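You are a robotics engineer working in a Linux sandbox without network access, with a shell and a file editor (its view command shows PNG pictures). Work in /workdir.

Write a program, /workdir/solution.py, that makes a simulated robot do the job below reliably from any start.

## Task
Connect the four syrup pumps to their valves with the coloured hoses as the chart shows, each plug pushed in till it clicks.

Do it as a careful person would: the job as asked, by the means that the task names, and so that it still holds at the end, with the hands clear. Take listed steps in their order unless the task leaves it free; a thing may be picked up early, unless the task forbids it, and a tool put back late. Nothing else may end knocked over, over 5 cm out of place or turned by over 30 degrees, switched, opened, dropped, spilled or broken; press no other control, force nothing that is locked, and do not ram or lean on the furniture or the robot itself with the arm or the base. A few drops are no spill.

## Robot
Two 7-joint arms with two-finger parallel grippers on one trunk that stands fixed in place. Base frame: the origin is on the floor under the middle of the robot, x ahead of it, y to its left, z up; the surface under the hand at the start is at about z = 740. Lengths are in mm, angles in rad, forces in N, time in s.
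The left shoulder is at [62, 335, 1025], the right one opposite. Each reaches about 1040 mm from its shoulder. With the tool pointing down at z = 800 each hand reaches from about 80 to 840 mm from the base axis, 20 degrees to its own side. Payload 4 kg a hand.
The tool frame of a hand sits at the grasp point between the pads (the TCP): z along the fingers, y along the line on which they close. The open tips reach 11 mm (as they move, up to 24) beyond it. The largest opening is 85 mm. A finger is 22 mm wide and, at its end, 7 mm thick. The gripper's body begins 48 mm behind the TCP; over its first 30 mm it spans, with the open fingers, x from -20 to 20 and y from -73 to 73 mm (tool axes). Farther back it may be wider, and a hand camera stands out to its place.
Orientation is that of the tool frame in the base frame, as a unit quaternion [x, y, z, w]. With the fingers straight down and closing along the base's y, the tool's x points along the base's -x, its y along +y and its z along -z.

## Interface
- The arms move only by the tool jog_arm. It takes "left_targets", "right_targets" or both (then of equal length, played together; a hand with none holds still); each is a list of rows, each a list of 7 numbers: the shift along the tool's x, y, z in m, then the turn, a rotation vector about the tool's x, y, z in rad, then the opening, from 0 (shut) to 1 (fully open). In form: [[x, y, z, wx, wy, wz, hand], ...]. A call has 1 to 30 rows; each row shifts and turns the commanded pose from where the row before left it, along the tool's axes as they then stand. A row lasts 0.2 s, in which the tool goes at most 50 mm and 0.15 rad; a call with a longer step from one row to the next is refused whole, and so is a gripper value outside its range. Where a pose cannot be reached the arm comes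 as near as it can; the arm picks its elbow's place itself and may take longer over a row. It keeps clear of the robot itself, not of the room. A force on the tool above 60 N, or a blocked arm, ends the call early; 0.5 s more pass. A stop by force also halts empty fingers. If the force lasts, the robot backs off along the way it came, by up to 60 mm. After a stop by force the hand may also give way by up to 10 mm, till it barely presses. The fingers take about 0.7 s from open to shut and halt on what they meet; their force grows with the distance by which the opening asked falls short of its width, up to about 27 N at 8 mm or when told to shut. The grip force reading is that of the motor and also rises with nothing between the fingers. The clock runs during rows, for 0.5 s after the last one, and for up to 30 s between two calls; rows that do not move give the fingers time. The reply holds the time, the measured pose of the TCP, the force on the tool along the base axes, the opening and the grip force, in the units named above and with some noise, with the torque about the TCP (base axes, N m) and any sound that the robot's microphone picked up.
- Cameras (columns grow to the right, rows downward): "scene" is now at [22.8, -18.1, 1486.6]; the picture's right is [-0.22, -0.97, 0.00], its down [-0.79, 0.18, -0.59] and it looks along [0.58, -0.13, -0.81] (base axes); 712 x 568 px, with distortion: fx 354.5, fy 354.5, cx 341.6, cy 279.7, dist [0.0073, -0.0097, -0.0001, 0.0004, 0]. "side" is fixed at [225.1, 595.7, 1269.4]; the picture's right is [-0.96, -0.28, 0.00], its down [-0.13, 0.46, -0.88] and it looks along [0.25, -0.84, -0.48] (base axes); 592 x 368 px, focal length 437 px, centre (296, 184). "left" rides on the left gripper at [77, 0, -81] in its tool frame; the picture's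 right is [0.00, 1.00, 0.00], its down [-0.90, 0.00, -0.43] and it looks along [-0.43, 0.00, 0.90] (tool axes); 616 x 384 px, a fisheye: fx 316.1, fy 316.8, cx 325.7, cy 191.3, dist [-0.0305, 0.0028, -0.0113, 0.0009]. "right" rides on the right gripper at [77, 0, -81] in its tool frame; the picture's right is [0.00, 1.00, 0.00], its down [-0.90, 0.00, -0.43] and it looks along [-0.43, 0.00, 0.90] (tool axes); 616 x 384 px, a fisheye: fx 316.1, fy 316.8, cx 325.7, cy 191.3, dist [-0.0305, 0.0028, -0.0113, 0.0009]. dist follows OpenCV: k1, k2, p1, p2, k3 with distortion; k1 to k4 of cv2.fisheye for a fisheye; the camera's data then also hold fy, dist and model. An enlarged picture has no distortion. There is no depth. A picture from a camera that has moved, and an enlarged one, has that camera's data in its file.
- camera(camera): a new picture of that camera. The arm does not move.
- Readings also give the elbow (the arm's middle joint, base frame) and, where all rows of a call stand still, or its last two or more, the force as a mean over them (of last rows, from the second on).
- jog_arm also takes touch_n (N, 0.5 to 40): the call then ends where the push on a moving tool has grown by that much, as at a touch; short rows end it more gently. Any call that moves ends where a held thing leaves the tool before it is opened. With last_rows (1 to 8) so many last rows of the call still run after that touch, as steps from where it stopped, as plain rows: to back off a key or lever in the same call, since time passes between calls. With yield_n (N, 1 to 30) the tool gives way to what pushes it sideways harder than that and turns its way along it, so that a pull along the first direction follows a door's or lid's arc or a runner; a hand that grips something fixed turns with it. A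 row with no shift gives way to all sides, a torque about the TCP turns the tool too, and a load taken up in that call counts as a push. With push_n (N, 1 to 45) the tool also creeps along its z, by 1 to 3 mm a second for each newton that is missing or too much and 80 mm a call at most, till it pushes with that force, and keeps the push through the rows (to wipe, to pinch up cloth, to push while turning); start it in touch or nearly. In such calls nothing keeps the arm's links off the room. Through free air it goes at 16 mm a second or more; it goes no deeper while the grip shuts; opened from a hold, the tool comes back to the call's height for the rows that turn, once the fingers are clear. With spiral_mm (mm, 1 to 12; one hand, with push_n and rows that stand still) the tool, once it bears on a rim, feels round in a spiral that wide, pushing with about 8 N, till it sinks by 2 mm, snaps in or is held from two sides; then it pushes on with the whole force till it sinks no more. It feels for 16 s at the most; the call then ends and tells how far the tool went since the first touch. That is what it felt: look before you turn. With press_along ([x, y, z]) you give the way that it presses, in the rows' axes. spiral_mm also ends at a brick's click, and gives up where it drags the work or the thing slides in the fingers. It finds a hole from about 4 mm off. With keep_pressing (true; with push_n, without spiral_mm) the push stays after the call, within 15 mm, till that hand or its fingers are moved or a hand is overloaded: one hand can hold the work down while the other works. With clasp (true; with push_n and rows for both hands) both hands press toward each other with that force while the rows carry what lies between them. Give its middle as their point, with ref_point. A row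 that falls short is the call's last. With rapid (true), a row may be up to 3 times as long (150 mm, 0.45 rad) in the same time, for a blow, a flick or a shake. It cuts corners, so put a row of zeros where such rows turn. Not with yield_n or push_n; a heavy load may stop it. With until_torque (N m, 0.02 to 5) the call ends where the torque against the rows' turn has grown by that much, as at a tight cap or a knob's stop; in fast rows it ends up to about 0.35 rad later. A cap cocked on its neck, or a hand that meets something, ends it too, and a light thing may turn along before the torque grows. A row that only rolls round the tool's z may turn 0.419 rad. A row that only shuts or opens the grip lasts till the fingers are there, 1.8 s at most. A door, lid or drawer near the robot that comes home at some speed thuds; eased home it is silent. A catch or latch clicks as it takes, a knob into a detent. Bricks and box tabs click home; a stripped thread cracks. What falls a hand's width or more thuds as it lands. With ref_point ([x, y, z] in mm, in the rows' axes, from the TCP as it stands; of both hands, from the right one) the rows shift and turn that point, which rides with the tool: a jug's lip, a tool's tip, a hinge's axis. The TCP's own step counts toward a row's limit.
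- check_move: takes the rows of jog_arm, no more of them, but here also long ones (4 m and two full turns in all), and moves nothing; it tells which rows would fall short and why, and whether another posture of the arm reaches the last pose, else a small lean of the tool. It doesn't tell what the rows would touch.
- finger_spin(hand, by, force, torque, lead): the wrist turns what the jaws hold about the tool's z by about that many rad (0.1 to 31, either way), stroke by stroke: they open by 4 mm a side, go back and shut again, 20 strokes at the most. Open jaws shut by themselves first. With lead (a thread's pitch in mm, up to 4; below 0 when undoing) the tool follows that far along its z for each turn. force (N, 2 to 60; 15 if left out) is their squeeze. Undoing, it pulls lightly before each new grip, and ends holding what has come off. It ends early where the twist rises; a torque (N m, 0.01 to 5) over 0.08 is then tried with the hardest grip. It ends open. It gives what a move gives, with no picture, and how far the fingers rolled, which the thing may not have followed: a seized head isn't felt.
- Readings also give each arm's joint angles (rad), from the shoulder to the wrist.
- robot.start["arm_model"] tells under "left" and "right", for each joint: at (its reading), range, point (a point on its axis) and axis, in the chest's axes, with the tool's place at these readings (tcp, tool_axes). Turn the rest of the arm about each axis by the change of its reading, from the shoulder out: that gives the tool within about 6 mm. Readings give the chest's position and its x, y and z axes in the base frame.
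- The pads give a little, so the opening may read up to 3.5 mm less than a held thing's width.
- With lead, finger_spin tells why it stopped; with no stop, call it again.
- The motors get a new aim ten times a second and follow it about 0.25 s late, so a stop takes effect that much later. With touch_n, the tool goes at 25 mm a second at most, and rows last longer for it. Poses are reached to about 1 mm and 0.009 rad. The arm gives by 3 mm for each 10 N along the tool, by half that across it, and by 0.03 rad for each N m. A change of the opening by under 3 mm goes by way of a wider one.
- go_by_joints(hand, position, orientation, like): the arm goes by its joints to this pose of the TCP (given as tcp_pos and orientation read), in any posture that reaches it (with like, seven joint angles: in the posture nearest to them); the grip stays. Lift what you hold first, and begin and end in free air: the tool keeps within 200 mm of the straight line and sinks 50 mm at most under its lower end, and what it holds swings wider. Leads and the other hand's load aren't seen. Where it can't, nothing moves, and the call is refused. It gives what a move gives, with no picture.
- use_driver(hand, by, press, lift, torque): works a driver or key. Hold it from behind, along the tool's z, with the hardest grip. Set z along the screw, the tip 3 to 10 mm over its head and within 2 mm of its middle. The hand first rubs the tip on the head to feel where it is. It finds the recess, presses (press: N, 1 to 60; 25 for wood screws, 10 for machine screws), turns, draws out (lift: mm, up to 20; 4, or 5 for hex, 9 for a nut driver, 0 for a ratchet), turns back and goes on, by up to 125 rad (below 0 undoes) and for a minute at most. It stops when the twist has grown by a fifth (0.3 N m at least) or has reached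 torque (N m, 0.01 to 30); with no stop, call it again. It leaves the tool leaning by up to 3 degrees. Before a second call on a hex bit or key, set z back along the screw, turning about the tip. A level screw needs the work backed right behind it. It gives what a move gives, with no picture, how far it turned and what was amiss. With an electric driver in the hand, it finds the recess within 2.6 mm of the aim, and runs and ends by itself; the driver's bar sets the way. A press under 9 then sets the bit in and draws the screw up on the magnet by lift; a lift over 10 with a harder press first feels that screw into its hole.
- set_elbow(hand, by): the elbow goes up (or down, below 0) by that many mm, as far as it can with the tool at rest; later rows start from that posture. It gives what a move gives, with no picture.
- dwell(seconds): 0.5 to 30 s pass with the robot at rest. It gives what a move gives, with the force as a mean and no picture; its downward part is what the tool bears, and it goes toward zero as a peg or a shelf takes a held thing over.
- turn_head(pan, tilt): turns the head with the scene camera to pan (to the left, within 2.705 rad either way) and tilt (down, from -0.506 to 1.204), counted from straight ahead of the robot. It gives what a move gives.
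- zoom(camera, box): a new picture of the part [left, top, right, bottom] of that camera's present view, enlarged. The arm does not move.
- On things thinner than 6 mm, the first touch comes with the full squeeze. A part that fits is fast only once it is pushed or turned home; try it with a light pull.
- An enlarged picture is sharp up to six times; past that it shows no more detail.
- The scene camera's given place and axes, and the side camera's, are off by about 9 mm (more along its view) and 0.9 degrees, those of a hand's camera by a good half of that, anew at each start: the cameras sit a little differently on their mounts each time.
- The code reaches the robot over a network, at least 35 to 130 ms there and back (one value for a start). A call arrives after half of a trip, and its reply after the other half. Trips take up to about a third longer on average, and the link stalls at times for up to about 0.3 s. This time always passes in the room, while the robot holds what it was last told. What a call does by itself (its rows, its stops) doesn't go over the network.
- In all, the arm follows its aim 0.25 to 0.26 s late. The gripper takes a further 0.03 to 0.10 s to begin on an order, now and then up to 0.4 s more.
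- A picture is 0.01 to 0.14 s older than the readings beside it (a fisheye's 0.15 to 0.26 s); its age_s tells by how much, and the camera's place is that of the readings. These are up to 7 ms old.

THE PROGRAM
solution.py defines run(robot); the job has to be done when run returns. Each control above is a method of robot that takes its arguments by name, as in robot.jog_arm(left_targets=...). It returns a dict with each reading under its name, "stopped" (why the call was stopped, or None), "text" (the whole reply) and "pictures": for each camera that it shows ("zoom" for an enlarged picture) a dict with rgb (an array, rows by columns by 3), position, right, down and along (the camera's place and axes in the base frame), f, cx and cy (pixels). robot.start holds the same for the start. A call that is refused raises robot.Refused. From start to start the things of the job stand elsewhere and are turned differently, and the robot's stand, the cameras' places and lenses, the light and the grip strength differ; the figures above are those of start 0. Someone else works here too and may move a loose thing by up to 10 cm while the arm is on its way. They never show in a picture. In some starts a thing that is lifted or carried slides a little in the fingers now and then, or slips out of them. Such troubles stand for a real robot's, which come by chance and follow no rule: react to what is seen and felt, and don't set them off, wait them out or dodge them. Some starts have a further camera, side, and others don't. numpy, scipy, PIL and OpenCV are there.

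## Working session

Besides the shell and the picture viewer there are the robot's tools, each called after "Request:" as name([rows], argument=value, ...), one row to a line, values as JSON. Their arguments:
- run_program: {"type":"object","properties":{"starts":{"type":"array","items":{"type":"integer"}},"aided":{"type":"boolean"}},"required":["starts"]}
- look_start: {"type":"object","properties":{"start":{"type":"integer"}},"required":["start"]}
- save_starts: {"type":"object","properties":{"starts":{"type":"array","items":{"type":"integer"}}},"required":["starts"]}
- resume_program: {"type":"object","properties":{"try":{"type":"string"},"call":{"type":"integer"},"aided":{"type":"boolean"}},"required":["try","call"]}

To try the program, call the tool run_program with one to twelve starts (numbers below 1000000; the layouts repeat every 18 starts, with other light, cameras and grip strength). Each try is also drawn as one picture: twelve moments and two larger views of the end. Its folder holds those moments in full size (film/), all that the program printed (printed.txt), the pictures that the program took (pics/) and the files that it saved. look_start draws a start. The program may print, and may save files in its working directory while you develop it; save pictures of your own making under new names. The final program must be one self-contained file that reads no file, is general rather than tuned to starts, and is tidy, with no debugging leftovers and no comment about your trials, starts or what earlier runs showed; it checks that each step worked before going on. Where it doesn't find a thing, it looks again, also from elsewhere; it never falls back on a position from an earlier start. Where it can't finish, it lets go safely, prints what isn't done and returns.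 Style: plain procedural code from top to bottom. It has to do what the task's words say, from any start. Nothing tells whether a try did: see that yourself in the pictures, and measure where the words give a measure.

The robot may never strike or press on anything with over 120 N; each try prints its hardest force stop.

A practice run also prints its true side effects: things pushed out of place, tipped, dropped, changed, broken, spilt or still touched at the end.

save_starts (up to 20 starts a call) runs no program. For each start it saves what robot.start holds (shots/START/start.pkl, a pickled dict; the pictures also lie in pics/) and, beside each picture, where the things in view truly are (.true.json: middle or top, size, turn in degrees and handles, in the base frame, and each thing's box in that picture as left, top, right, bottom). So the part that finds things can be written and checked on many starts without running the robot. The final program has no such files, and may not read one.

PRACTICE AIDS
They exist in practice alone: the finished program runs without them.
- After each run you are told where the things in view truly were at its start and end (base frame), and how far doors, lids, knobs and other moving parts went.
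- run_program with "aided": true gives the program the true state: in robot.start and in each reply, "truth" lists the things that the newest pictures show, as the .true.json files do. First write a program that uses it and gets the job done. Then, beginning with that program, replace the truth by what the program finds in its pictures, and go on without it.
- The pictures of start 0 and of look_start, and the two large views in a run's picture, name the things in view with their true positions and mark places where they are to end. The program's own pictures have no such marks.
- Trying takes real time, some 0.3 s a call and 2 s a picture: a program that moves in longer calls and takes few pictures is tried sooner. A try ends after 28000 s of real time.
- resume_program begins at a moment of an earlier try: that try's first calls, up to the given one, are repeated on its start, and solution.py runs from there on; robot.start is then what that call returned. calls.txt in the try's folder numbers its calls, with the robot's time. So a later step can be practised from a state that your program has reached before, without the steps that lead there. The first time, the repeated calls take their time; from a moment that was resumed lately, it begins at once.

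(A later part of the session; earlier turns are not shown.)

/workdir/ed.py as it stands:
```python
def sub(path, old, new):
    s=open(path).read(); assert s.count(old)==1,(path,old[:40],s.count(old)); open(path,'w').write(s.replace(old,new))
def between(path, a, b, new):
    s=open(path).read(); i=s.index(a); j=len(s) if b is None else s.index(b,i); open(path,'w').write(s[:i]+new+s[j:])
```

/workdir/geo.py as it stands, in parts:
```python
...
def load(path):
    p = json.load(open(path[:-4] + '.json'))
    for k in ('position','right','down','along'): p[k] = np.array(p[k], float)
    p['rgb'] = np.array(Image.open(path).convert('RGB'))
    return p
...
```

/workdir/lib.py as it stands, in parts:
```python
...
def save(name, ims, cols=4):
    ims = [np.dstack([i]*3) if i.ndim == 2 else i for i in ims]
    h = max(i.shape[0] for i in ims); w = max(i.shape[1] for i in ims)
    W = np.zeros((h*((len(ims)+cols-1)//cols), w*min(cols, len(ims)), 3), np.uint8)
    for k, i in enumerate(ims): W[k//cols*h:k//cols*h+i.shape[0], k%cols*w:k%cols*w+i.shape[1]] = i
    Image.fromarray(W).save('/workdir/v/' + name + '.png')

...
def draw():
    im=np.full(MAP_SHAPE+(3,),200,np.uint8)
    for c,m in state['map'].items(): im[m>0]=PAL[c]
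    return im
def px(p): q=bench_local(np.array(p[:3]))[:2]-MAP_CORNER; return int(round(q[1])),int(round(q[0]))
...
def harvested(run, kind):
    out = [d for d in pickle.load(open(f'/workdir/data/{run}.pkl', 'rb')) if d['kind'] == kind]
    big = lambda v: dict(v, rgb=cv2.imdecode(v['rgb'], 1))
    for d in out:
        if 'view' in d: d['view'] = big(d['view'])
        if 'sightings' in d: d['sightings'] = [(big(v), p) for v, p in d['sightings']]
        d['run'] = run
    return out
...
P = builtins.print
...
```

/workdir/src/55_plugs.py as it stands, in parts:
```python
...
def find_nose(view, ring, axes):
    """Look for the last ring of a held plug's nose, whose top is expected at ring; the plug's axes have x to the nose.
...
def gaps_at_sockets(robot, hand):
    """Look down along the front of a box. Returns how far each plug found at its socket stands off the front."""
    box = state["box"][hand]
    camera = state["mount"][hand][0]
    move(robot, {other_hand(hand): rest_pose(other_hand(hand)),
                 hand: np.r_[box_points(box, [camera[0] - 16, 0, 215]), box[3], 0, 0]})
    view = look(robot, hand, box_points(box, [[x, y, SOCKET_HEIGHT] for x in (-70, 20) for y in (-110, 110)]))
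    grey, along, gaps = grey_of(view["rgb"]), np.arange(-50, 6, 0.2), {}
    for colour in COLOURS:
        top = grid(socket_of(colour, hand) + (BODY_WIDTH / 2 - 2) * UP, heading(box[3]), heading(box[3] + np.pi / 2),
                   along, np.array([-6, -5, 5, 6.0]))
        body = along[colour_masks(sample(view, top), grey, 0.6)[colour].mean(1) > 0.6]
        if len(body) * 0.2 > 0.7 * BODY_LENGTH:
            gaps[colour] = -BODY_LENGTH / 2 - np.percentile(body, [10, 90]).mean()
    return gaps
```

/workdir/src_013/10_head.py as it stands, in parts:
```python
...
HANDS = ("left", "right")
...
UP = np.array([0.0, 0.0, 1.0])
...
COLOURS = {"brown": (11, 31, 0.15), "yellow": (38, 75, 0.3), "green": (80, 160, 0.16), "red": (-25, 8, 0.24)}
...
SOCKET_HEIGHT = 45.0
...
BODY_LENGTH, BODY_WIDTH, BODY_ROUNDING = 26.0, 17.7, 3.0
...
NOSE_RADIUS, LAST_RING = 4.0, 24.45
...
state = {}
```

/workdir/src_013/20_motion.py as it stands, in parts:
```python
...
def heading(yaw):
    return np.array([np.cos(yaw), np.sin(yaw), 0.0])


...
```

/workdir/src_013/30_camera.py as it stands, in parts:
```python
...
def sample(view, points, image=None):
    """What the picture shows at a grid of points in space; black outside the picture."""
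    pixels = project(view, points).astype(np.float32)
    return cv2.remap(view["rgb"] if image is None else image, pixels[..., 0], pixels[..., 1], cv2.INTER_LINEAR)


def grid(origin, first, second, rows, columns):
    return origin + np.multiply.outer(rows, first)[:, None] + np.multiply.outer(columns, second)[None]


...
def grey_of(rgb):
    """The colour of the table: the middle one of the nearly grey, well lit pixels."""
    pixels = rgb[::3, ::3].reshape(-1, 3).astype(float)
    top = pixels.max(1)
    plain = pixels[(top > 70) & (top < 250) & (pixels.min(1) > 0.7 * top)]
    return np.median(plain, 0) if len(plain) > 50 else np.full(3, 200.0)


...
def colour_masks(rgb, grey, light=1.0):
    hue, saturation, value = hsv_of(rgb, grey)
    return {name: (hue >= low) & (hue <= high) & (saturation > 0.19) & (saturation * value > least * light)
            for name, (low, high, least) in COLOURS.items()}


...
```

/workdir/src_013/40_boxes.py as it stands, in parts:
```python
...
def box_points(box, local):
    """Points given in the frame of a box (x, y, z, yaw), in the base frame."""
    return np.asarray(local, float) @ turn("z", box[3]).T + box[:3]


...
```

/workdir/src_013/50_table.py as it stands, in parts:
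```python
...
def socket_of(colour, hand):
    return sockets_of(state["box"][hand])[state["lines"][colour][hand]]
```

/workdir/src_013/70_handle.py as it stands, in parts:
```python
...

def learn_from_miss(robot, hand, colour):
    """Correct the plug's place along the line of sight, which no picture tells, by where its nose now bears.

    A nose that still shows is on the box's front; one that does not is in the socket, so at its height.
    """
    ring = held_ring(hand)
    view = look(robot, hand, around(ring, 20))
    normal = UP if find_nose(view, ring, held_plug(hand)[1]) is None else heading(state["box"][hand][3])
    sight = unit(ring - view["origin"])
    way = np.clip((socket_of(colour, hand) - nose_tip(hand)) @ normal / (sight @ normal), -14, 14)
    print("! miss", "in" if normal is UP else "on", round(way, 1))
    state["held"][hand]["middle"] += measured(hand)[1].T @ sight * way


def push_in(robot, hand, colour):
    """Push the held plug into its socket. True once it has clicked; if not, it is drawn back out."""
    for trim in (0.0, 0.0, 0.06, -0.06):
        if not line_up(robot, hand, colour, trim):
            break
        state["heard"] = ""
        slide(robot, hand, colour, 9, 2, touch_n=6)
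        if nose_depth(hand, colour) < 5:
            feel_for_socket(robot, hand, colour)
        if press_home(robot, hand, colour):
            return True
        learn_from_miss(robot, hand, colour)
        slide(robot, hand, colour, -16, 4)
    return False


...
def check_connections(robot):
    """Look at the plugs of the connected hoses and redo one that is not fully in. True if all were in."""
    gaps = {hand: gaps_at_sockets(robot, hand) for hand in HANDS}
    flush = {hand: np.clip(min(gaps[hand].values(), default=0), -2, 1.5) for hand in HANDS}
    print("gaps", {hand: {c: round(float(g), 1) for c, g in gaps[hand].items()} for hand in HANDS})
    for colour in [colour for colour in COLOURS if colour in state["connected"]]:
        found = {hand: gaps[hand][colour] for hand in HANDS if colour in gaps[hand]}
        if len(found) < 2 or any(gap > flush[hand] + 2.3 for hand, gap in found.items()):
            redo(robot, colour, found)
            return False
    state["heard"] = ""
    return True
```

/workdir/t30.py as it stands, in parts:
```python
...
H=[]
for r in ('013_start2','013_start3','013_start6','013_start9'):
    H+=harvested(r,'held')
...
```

View /workdir/v/s1.png

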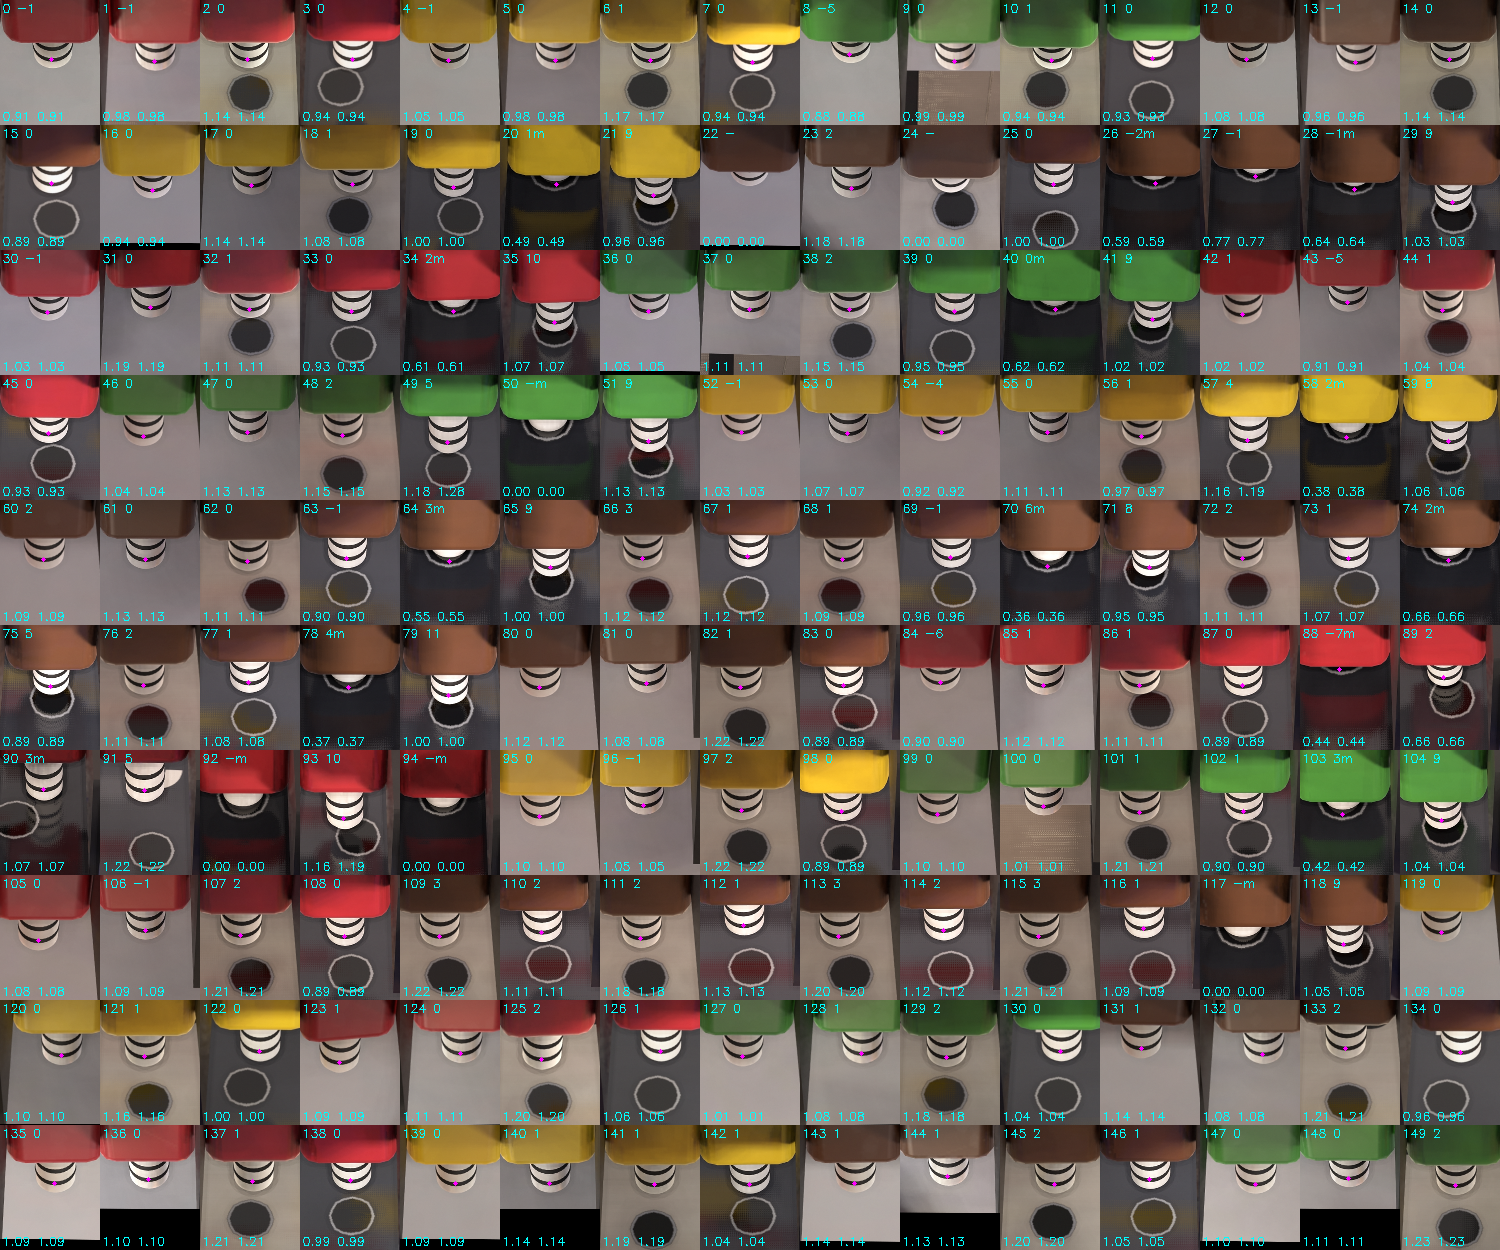

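View /workdir/v/s.png

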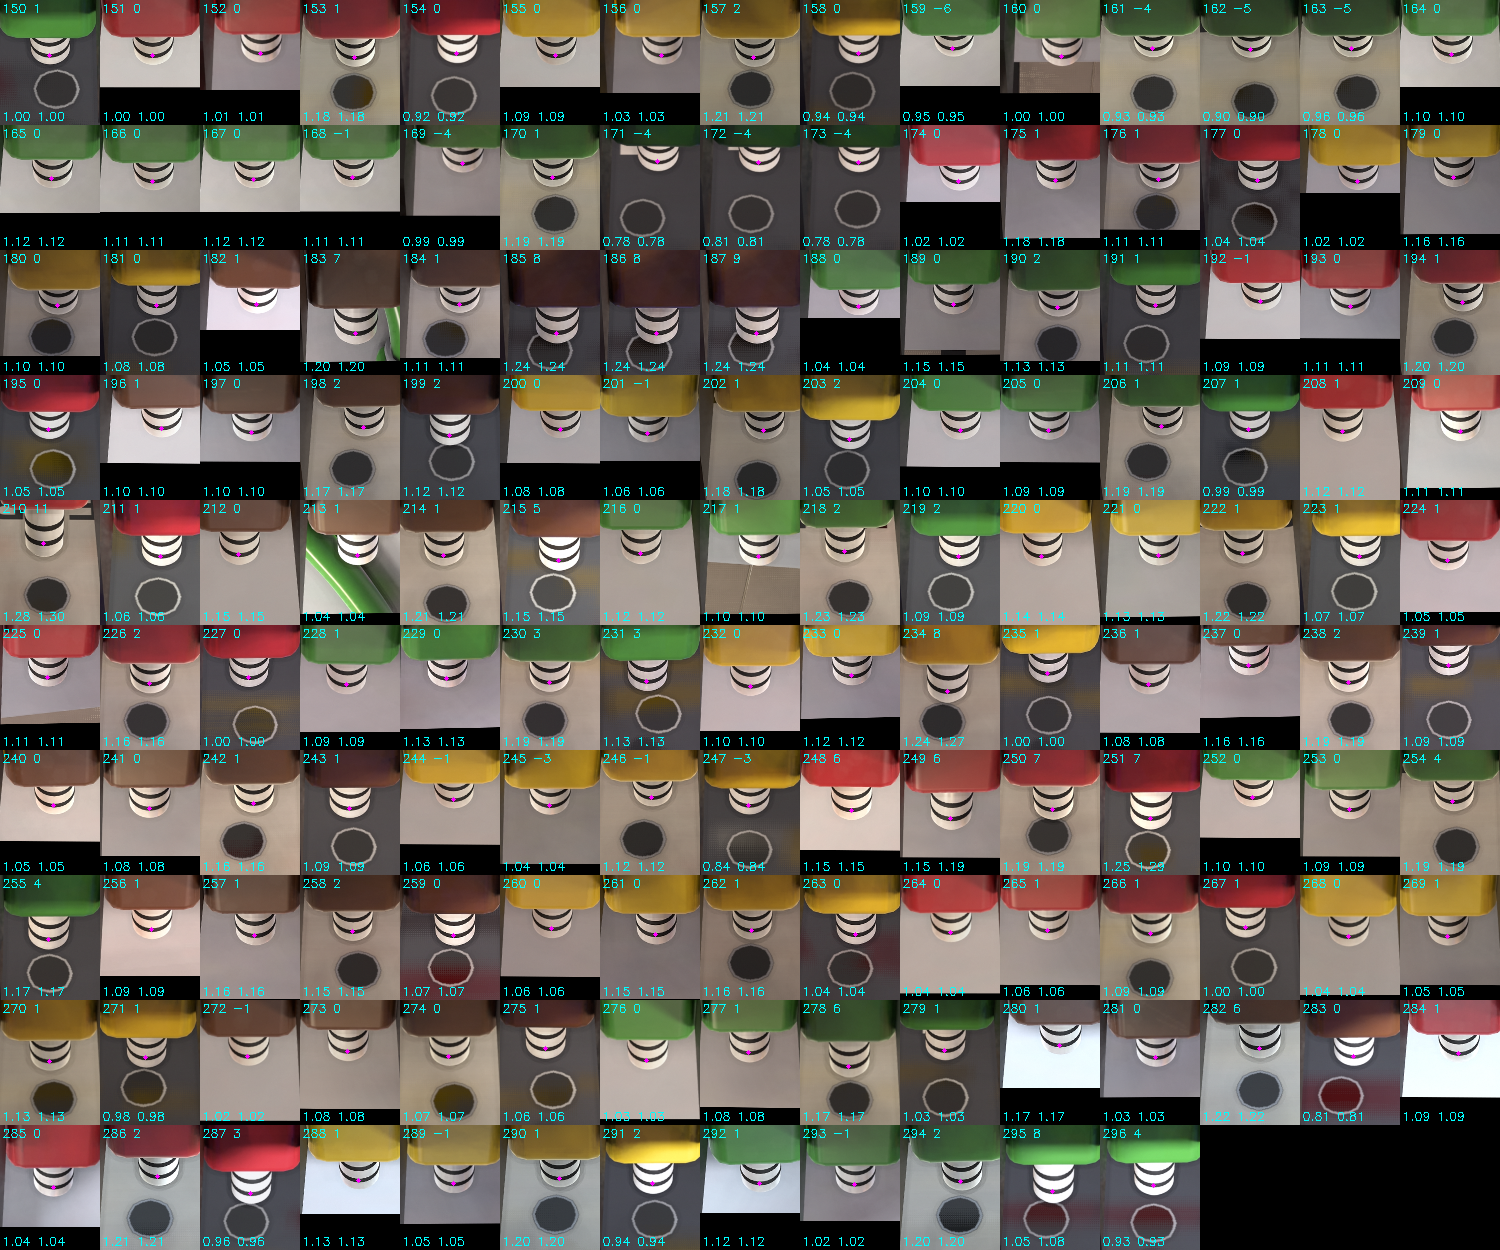

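```bash
cd /workdir; python3 - <<'EOF'
from ed import *
between('src/55_plugs.py','''    shade, saturation = rgb.min(2)''','''    row, column = np.argwhere(''','''
    def moved(image, forward, aside=0.0):
        return np.roll(image, (-round(forward / cell), -round(aside / cell)), (0, 1))

    def band(image, along):
        return np.mean([moved(image, along * np.cos(slant) + NOSE_RADIUS * (np.cos(angle) - 1) * np.sin(slant),
                              NOSE_RADIUS * np.sin(angle)) for angle in np.linspace(-1, 1, 9)], 0)

    white, bright, saturation = rgb.min(2), rgb.max(2), np.ptp(rgb, axis=2)
    light = np.array([band(white, along) for along in (-1.5, 1.5, 2.2, 2.9)])
    tip = light[1:].min(0)
    score = np.minimum(tip, band(bright, -1.5)) - band(white, 0) - 1.2 * (light.max(0) - tip)
    score *= np.outer(np.abs(rows) < 10, np.abs(columns) < 5)
    print("nose", round(float(score.max()), 2))
    if score.max() < 0.3:
        return None
''')
EOF
sed -n '/^def find_nose/,/^def held_plug/p' src/55_plugs.py; cat > t32.py <<'EOF'
from lib import *
D=pickle.load(open('data/noses.pkl','rb'))
sc=[]
def print(*a): sc.append(a[1])
res=[]
for k,d in enumerate(D):
    r=find_nose(d['view'],d['ring'],d['axes'])
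    res.append((k,sc[-1],None if r is None else round(np.degrees(r[1])),state.pop('dbg',(0,))[0]))
P([(k,s,t) for k,s,t,_ in sorted(res,key=lambda r:r[1])[:32]])
P([(k,t) for k,s,t,_ in res if t is not None and abs(t)>3])
P(sorted([(round(float(u/s),2),k) for k,s,t,u in res if t is not None])[:8])
EOF
python3 t32.py
```

```text
def find_nose(view, ring, axes):
    """Look for the last ring of a held plug's nose, whose top is expected at ring; the plug's axes have x to the nose.

    Returns how far it shows from there, across the line of sight, and how far the nose is tipped up; or None.
    The tip is told by how much of the nose the body's front edge hides.
    """
    sight = unit(ring - view["origin"])
    ahead, slant = unit(np.cross(sight, axes[:, 1])), np.arcsin(sight @ axes[:, 0])
    cell = 0.1
    rows, columns = np.arange(-20, 14, cell), np.arange(-12, 12, cell)
    points = grid(ring, ahead, axes[:, 1], rows, columns)
    rgb = np.log(cv2.GaussianBlur(sample(view, points), (0, 0), 1.5).astype(np.float32) + 12)

    def moved(image, forward, aside=0.0):
        return np.roll(image, (-round(forward / cell), -round(aside / cell)), (0, 1))

    def band(image, along):
        return np.mean([moved(image, along * np.cos(slant) + NOSE_RADIUS * (np.cos(angle) - 1) * np.sin(slant),
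                              NOSE_RADIUS * np.sin(angle)) for angle in np.linspace(-1, 1, 9)], 0)

    white, bright, saturation = rgb.min(2), rgb.max(2), np.ptp(rgb, axis=2)
    light = np.array([band(white, along) for along in (-1.5, 1.5, 2.2, 2.9)])
    tip = light[1:].min(0)
    score = np.minimum(tip, band(bright, -1.5)) - band(white, 0) - 1.2 * (light.max(0) - tip)
    score *= np.outer(np.abs(rows) < 10, np.abs(columns) < 5)
    print("nose", round(float(score.max()), 2))
    if score.max() < 0.3:
        return None
    row, column = np.argwhere((score == ndimage.maximum_filter(score, (25, 60))) & (score > 0.5 * score.max()))[-1]
    state["dbg"] = score[row, column], score.max()
    gaps = rows[row] - rows
    edge = (moved(saturation, -0.5) - moved(saturation, 0.5))[:, np.abs(columns - columns[column]) < 6].mean(1)
    slants = np.linspace(1.3, 0.4, 50)
    shown = ((LAST_RING - BODY_LENGTH / 2 + BODY_ROUNDING) * np.cos(slants)
             - (BODY_WIDTH / 2 - BODY_ROUNDING - NOSE_RADIUS) * np.sin(slants) - EDGE_ROUNDING)
    seen_slant = np.interp(gaps[(edge * (gaps > 0.3) * (gaps < 9)).argmax()], shown, slants)
    return points[row, column] - ring, np.arcsin(unit(points[row, column] - view["origin"]) @ axes[:, 0]) - seen_slant


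def held_plug(hand):Traceback (most recent call last):
  File "/workdir/t32.py", line 8, in <module>
    res.append((k,sc[-1],None if r is None else round(np.degrees(r[1])),state.pop('dbg',(0,))[0]))
                  ~~^^^^
IndexError: list index out of range
```

```bash
cd /workdir; sed -i 's/^def print(\*a): sc.append(a\[1\])/import lib; lib.print=lambda *a: sc.append(a[1])/' t32.py; python3 t32.py
```

```text
[(88, 0.34, -7), (50, 0.42, -12), (78, 0.43, 4), (92, 0.45, -13), (103, 0.46, 4), (58, 0.48, -10), (117, 0.48, 6), (70, 0.49, 7), (22, 0.52, -8), (74, 0.53, 2), (27, 0.57, -1), (94, 0.57, -12), (28, 0.59, -1), (24, 0.61, -1), (34, 0.61, 2), (26, 0.63, -2), (40, 0.63, 1), (64, 0.63, 3), (20, 0.67, 1), (171, 0.7, -4), (173, 0.71, -4), (172, 0.72, -4), (283, 0.76, -7), (162, 0.81, -5), (84, 0.83, -6), (161, 0.83, -5), (43, 0.84, -5), (89, 0.85, 2), (15, 0.88, 0), (163, 0.88, -5), (75, 0.91, 5), (8, 0.93, -5)]
[(8, -5), (21, 10), (22, -8), (29, 10), (35, 10), (41, 9), (43, -5), (49, 5), (50, -12), (51, 9), (54, -4), (57, 4), (58, -10), (59, 8), (65, 9), (70, 7), (71, 8), (75, 5), (78, 4), (79, 11), (84, -6), (88, -7), (91, 5), (92, -13), (93, 10), (94, -12), (103, 4), (104, 10), (117, 6), (118, 9), (159, -6), (161, -5), (162, -5), (163, -5), (169, -4), (171, -4), (172, -4), (173, -4), (183, 8), (185, 8), (186, 8), (187, 9), (210, 12), (215, 5), (234, 8), (248, 6), (249, 6), (250, 7), (251, 7), (254, 4), (255, 4), (278, 6), (282, 6), (283, -7), (295, 9), (296, 4)]
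[(0.59, 283), (0.63, 247), (0.68, 89), (0.73, 33), (0.73, 70), (0.74, 45), (0.75, 63), (0.75, 87)]
```

```bash
cd /workdir; python3 - <<'EOF'
from ed import *
sub('src/55_plugs.py','''    light = np.array([band(white, along) for along in (-1.5, 1.5, 2.2, 2.9)])
    tip = light[1:].min(0)
    score = np.minimum(tip, band(bright, -1.5)) - band(white, 0) - 1.2 * (light.max(0) - tip)
''','''    tip = np.array([band(white, along) for along in (1.5, 2.1, 2.7)])
    score = np.minimum(tip.min(0), band(bright, -1.5)) - band(bright, 0) - 0.6 * np.ptp(tip, axis=0)
''')
sub('src/55_plugs.py','0.5 * score.max()','0.7 * score.max()')
EOF
python3 t32.py
```

```text
[(88, 0.05, None), (94, 0.09, None), (50, 0.18, None), (92, 0.18, None), (58, 0.37, 2), (70, 0.45, 6), (22, 0.5, -8), (117, 0.53, 6), (103, 0.54, 4), (78, 0.55, 4), (28, 0.56, 0), (24, 0.57, 0), (26, 0.6, -2), (89, 0.6, 2), (74, 0.64, 2), (40, 0.69, 1), (20, 0.73, 1), (171, 0.75, -4), (173, 0.76, -4), (34, 0.77, 2), (64, 0.78, 3), (84, 0.79, -6), (172, 0.79, -4), (15, 0.83, 0), (283, 0.83, 0), (27, 0.84, -1), (11, 0.85, 1), (75, 0.85, 5), (247, 0.86, -3), (3, 0.87, 0), (7, 0.87, 0), (71, 0.88, 8)]
[(8, -5), (21, 10), (22, -8), (29, 10), (35, 10), (41, 9), (43, -5), (49, 5), (51, 9), (54, -4), (57, 4), (59, 8), (65, 9), (70, 6), (71, 8), (75, 5), (78, 4), (79, 11), (84, -6), (91, 5), (93, 10), (103, 4), (104, 10), (117, 6), (118, 9), (159, -6), (161, -4), (162, -5), (163, -5), (169, -4), (171, -4), (172, -4), (173, -4), (183, 8), (185, 8), (186, 8), (187, 9), (210, 11), (215, 5), (234, 8), (248, 6), (249, 6), (250, 7), (251, 7), (254, 4), (255, 4), (278, 6), (282, 6), (295, 9), (296, 4)]
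[(0.84, 87), (0.86, 33), (0.86, 90), (0.87, 263), (0.88, 271), (0.9, 122), (0.9, 279), (0.91, 91)]
```

```bash
cd /workdir; python3 - <<'EOF'
from ed import *
sub('src/55_plugs.py','''    score *= np.outer(np.abs(rows) < 10, np.abs(columns) < 5)
''','''    score *= np.outer(np.abs(rows) < 10, np.abs(columns) < 5) & (tip.min(0) > white.max() - 1.1)
''')
EOF
python3 t32.py | cut -c1-600; sed -i '/state\["dbg"\]/d' src/55_plugs.py
cat > t33.py <<'EOF'
from lib import *
ims=[]
for r in ('013_start2','013_start3','013_start6','013_start9'):
    for d in harvested(r,'gaps')[:4:]:
        state.update(d['state']); hand=d['hand']; box=state['box'][hand]
        im=sample(d['view'],grid(box_points(box,[0,0,SOCKET_HEIGHT+BODY_WIDTH/2-2]),heading(box[3]),heading(box[3]+np.pi/2),np.arange(-60,15,0.33),np.arange(-110,110,0.33))).copy()
        im[181,::6]=255,0,255; im[181-79,::6]=255,0,255
        cv2.putText(im,r+' '+str({c[0]:round(float(g),1) for c,g in d['result'].items()}),(2,12),0,0.45,(0,255,255),1); ims.append(im)
save('s',ims,2)
EOF
python3 t33.py
```

```text
[(58, -0.0, None), (74, -0.0, None), (88, -0.0, None), (92, -0.0, None), (94, -0.0, None), (50, 0.18, None), (70, 0.45, 7), (22, 0.5, -8), (78, 0.52, 4), (117, 0.53, 6), (103, 0.54, 4), (28, 0.56, 0), (24, 0.57, 0), (26, 0.6, -2), (89, 0.6, 2), (40, 0.69, 1), (20, 0.73, 1), (171, 0.75, -4), (173, 0.76, -4), (34, 0.77, 2), (64, 0.77, 3), (84, 0.79, -6), (172, 0.79, -4), (15, 0.83, 0), (283, 0.83, 0), (27, 0.84, -1), (11, 0.85, 1), (75, 0.85, 5), (247, 0.86, -3), (3, 0.87, 0), (7, 0.87, 0), (71, 0.88, 8)]
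[(8, -5), (21, 10), (22, -8), (29, 10), (35, 10), (41, 9), (43, -5), (49, 5), (51, 9), (54, -4), (57, 4), (59, 8), (65, 9), (70, 7), (71, 8), (75, 5), (78, 4), (79, 11), (84, -6), (91, 5), (93, 10), (103, 4), (104, 10), (117, 6), (118, 9), (159, -6), (161, -4), (162, -5), (163, -5), (169, -4), (171, -4), (172, -4), (173, -4), (183, 8), (185, 8), (186, 8), (187, 9), (210, 11), (215, 5), (234, 8), (248, 6), (249, 6), (250, 7), (251, 7), (254, 4), (255, 4), (278, 6), (282, 6), (295, 9), (296, 4)]
[(0.84, 87), (0.86, 33), (0.86, 90), (0.87, 263), (0.88, 271), (0.9, 122), (0.9, 279), (0.91, 91)]
```

View /workdir/v/s.png

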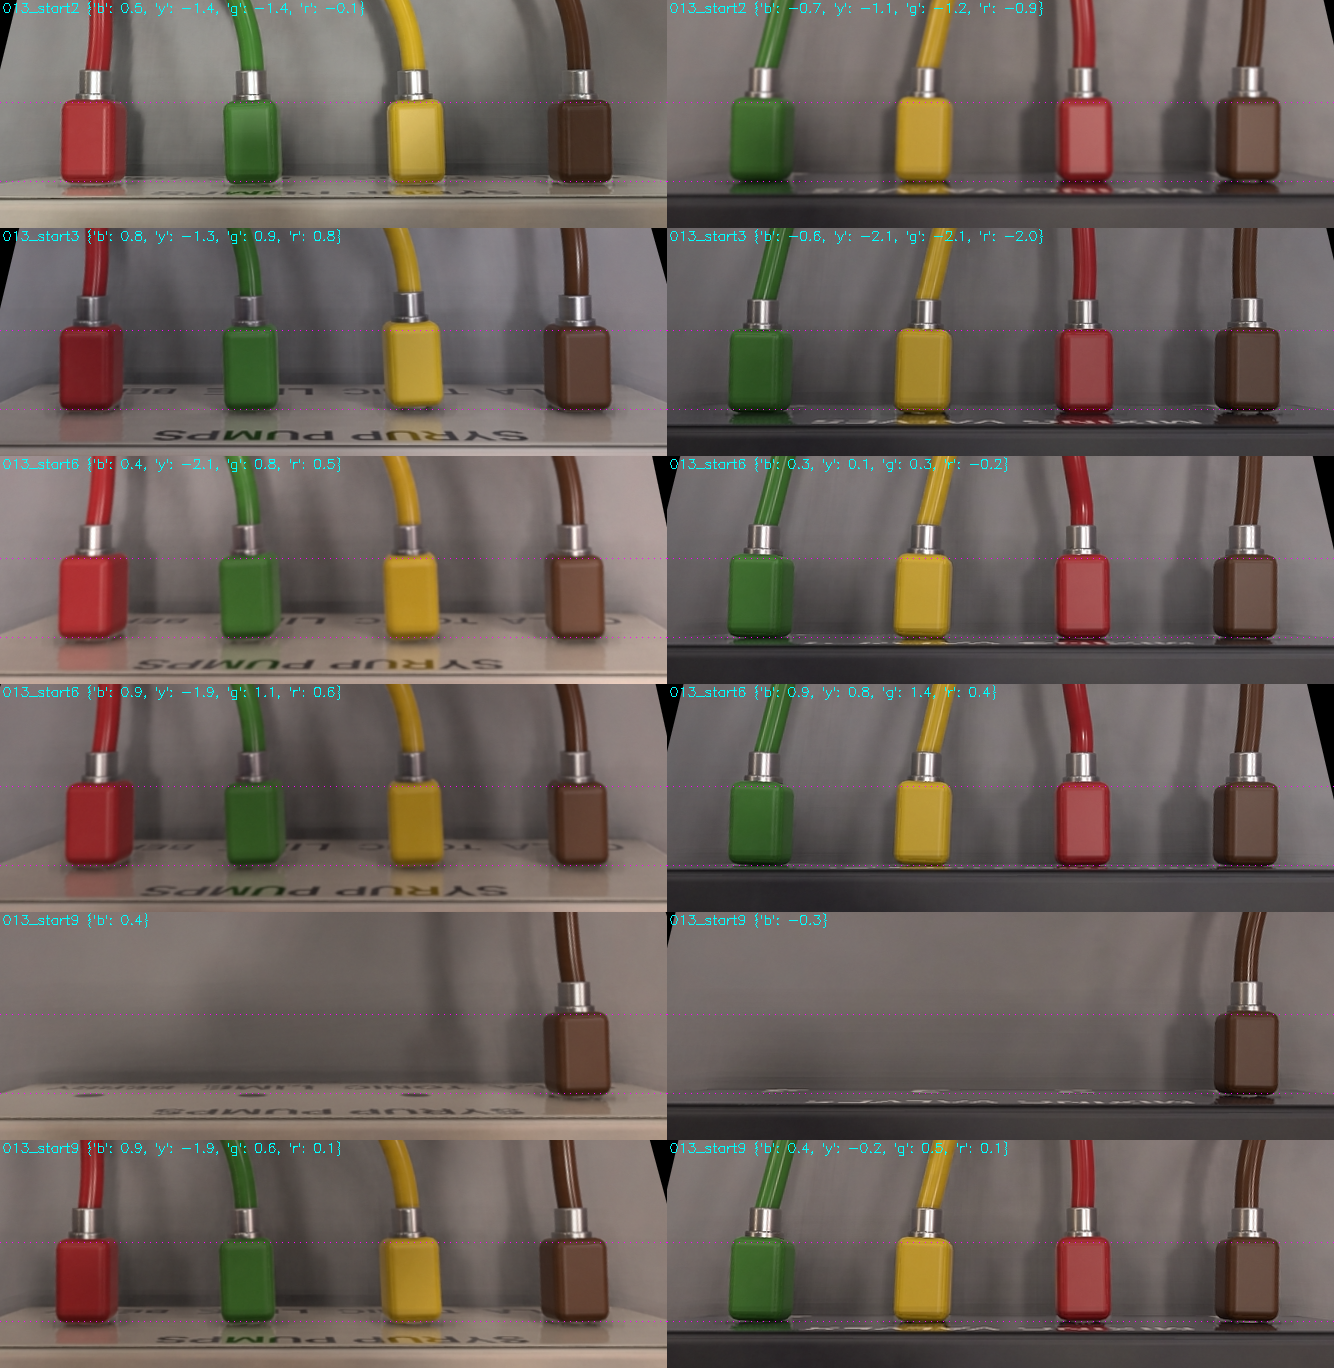

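```bash
cd /workdir; python3 - <<'EOF'
from ed import *
sub('src/55_plugs.py',''' & (tip.min(0) > white.max() - 1.1)''','')
between('src/55_plugs.py','''    grey, along, gaps = grey_of''','''    return gaps''','''    grey, along, gaps = grey_of(view["rgb"]), np.arange(-50, 0, 0.2), {}
    for colour in COLOURS:
        top = sample(view, grid(socket_of(colour, hand) + (BODY_WIDTH / 2 - 2) * UP, heading(box[3]), heading(box[3] + np.pi / 2),
                                along, np.arange(-6, 7.0)))
        shown = colour_masks(top, grey, 0.6)[colour].mean(1)
        rear = np.correlate(shown, np.r_[np.full(25, -1 / 25), np.full(100, 1 / 100)])
        if rear.max() > 0.5:
            gaps[colour] = -BODY_LENGTH - along[rear.argmax() + 25]
''')
between('src/70_handle.py','def learn_from_miss','def push_in','')
sub('src/70_handle.py','''        learn_from_miss(robot, hand, colour)
''','''        print("! miss")
''')
sub('src/70_handle.py','for trim in (0.0, 0.0, 0.06, -0.06):','for trim in (0.0, 0.0, 0.05, -0.05):')
sub('src/70_handle.py','''    flush = {hand: np.clip(min(gaps[hand].values(), default=0), -2, 1.5) for hand in HANDS}
''','''    flush = {hand: np.clip(np.median([1.0, *gaps[hand].values()]), -1, 2.5) for hand in HANDS}
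''')
EOF
cat > t33.py <<'EOF'
from lib import *
import lib
lib.move=lambda *a,**k: None
for r in sys.argv[1:]:
    for d in harvested(r,'gaps'):
        state.update(d['state']); lib.look=lambda *a: d['view']
        P(r,d['hand'],{c[0]:round(float(g),1) for c,g in gaps_at_sockets(None,d['hand']).items()})
EOF
python3 t33.py 013_start2 013_start3 013_start6 013_start9
cat > t34.py <<'EOF'
from lib import *
ims=[]
D=harvested(sys.argv[1],'plan'); a,b=int(sys.argv[2]),int(sys.argv[3])
for d in D[a:b]:
    state.update(d['state']); im=draw()
    for c,pl in state['plugs'].items():
        for h,p in pl.items(): cv2.arrowedLine(im,px(p),px(p[:3]+40*heading(p[3])),(0,0,255),2)
    for h in HANDS:
        cv2.polylines(im,[np.array([px(box_points(state['box'][h],[x,y,0])) for x,y in((0,-115),(0,115),(100,115),(100,-115))])],True,(0,0,0),2)
    im=cv2.resize(im[::-1,::-1][60:],None,fx=0.38,fy=0.38,interpolation=cv2.INTER_AREA).copy()
    cv2.putText(im,f"{d['n']} {list(state['setbacks'].values())}",(2,12),0,0.45,(0,0,0),1); ims.append(im)
save('s',ims,4)
EOF
python3 t34.py 013_start6 0 24; grep '>> choices\|>> shift' runs/013_start6/log.txt | cut -c1-170
```

```text
013_start2 left {'b': 1.2, 'y': 1.6, 'g': 1.2, 'r': 1.4}
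013_start2 right {'b': 2.2, 'y': 2.6, 'g': 2.2, 'r': 2.2}
013_start3 left {'b': 1.8, 'y': 3.4, 'g': 2.0, 'r': 1.8}
013_start3 right {'b': 1.4, 'y': 1.4, 'g': 1.0, 'r': 1.0}
013_start6 left {'b': 1.4, 'y': 2.0, 'g': 2.0, 'r': 1.6}
013_start6 right {'b': 1.8, 'y': 2.2, 'g': 2.0, 'r': 2.0}
013_start6 left {'b': 1.8, 'y': 2.4, 'g': 2.0, 'r': 2.0}
013_start6 right {'b': 1.8, 'y': 2.4, 'g': 2.2, 'r': 2.0}
013_start6 left {'b': 1.6, 'y': 1.6, 'g': 1.6, 'r': 1.2}
013_start6 right {'b': 1.8, 'y': 2.4, 'g': 2.0, 'r': 2.0}
013_start6 left {'b': 1.8, 'y': 2.6, 'g': 2.4, 'r': 2.2}
013_start6 right {'b': 2.0, 'y': 2.4, 'g': 2.0, 'r': 2.0}
013_start6 left {'b': 1.0, 'y': 1.6, 'g': 1.4, 'r': 1.0}
013_start6 right {'b': 1.8, 'y': 2.6, 'g': 2.2, 'r': 2.2}
013_start9 left {'b': 1.0}
013_start9 right {'b': 1.6}
013_start9 left {'b': 1.8, 'y': 2.2, 'g': 1.8, 'r': 1.8}
013_start9 right {'b': 2.2, 'y': 2.4, 'g': 2.4, 'r': 2.4}
013_start9 left {'b': 2.0, 'y': 2.6, 'g': 2.2, 'r': 2.4}
013_start9 right {'b': 0.6, 'y': 1.6, 'g': 1.4, 'r': 1.4}
013_start9 left {'b': 2.4, 'y': 2.4, 'g': 2.0, 'r': 2.0}
013_start9 right {'b': 1.4, 'y': 2.2, 'g': 2.0, 'r': 2.0}
013_start9 left {'b': 2.4, 'y': 2.4, 'g': 2.0, 'r': 2.0}
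013_start9 right {'b': 1.0, 'y': 2.2, 'g': 2.0, 'r': 1.8}
013_start9 left {'b': 1.4, 'y': 2.0, 'g': 1.6, 'r': 1.8}
013_start9 right {'b': 1.4, 'y': 2.2, 'g': 2.0, 'r': 2.0}
>> choices ('brown', 'red', 'yellow', 'green') [('yellow', 'right')]
>> shift right yellow [ 636.8 -298.2  749.4   -1.4] [ 508.3 -308.   749.4   -1.7] {'before': ('brown', 'red')}
>> choices ('red', 'yellow', 'brown', 'green') [('brown', 'right')]
>> shift right brown [ 563.9 -277.9  749.4   -1.4] [ 450.1 -270.2  749.4   -1.7] {'before': ('red', 'yellow')}
>> choices ('red', 'green', 'brown', 'yellow') [('red', 'right')]
>> choices ('green', 'red', 'brown', 'yellow') [('green', 'right')]
>> shift right green [ 412.6 -369.2  749.4   -1.7] [ 390.4 -362.4  749.4   -1.7] {'before': ()}
>> choices ('red', 'brown', 'green', 'yellow') [('yellow', 'right')]
>> choices ('brown', 'green', 'yellow') [('brown', 'right'), ('yellow', 'right')]
>> shift right brown [ 450.  -277.8  749.4   -1.8] [ 428.1 -272.2  749.4   -1.7] {'before': ()}
>> choices ('green', 'brown', 'yellow') [('yellow', 'right')]
>> choices ('green', 'brown', 'yellow') [('yellow', 'right')]
>> shift right yellow [481.4 -37.1 749.4   2.5] [388.6 197.6 749.4   3.1] {'before': ('green', 'brown')}
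>> choices ('green', 'brown', 'yellow') [('yellow', 'right')]
>> shift right yellow [489.3 -24.  749.4   1.2] [ 466.3 -308.1  749.4   -1.8] {'before': ('green', 'brown')}
>> choices ('green', 'brown', 'yellow') [('yellow', 'right')]
>> choices ('brown', 'yellow') [('brown', 'right'), ('yellow', 'right')]
>> shift right brown [ 428.3 -269.6  749.4   -1.8] [ 390.1 -250.4  749.4   -1.8] {'before': ()}
>> choices ('brown', 'yellow') [('brown', 'right'), ('yellow', 'right')]
>> shift right brown [ 390.3 -248.2  749.4   -1.9] [ 436.1 -256.2  749.4   -1.8] {'before': ()}
>> choices ('brown', 'yellow') [('yellow', 'right')]
>> shift right brown [ 436.  -254.1  749.4   -1.8] [ 390.  -236.4  749.4   -1.8] {}
>> choices ('brown', 'yellow') [('brown', 'right'), ('yellow', 'right')]
>> shift right brown [ 389.7 -234.3  749.4   -1.9] [ 434.  -232.2  749.4   -1.8] {'before': ()}
>> choices ('brown', 'yellow') [('brown', 'right'), ('yellow', 'right')]
>> shift right brown [ 433.9 -230.5  749.4   -1.8] [ 389.9 -208.4  749.4   -1.9] {'before': ()}
>> choices ('yellow', 'brown') [('yellow', 'right')]
>> choices ('brown', 'yellow') [('brown', 'right'), ('yellow', 'right')]
>> shift right brown [ 391.6 -207.2  749.4   -1.9] [ 427.9 -202.2  749.4   -1.8] {'before': ()}
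>> choices ('brown', 'yellow') [('brown', 'right'), ('yellow', 'right')]
>> shift right brown [ 428.9 -200.1  749.4   -1.8] [ 389.8 -180.4  749.4   -1.9] {'before': ()}
>> choices ('yellow', 'brown') [('yellow', 'right')]
>> choices ('brown', 'yellow') [('brown', 'right'), ('yellow', 'right')]
>> shift right brown [ 390.5 -177.4  749.4   -1.9] [ 421.8 -172.3  749.4   -1.8] {'before': ()}
>> choices ('yellow', 'brown') [('yellow', 'left')]
>> shift left yellow [595.2 277.  749.4   1.2] [438.5 199.8 749.4   1.6] {'far': True}
>> choices ('yellow', 'brown') [('yellow', 'left')]
>> shift left yellow [442.  203.  749.4   1.6] [388.5 211.6 749.4   1.6] {'before': ()}
>> choices ('yellow', 'brown') [('yellow', 'left')]
>> shift left yellow [447.5 203.3 749.4   1.5] [420.5 205.7 749.4   1.5] {'before': ()}
>> choices ('yellow', 'brown') []
>> choices ('yellow', 'brown') []
>> choices ('brown',) []
```

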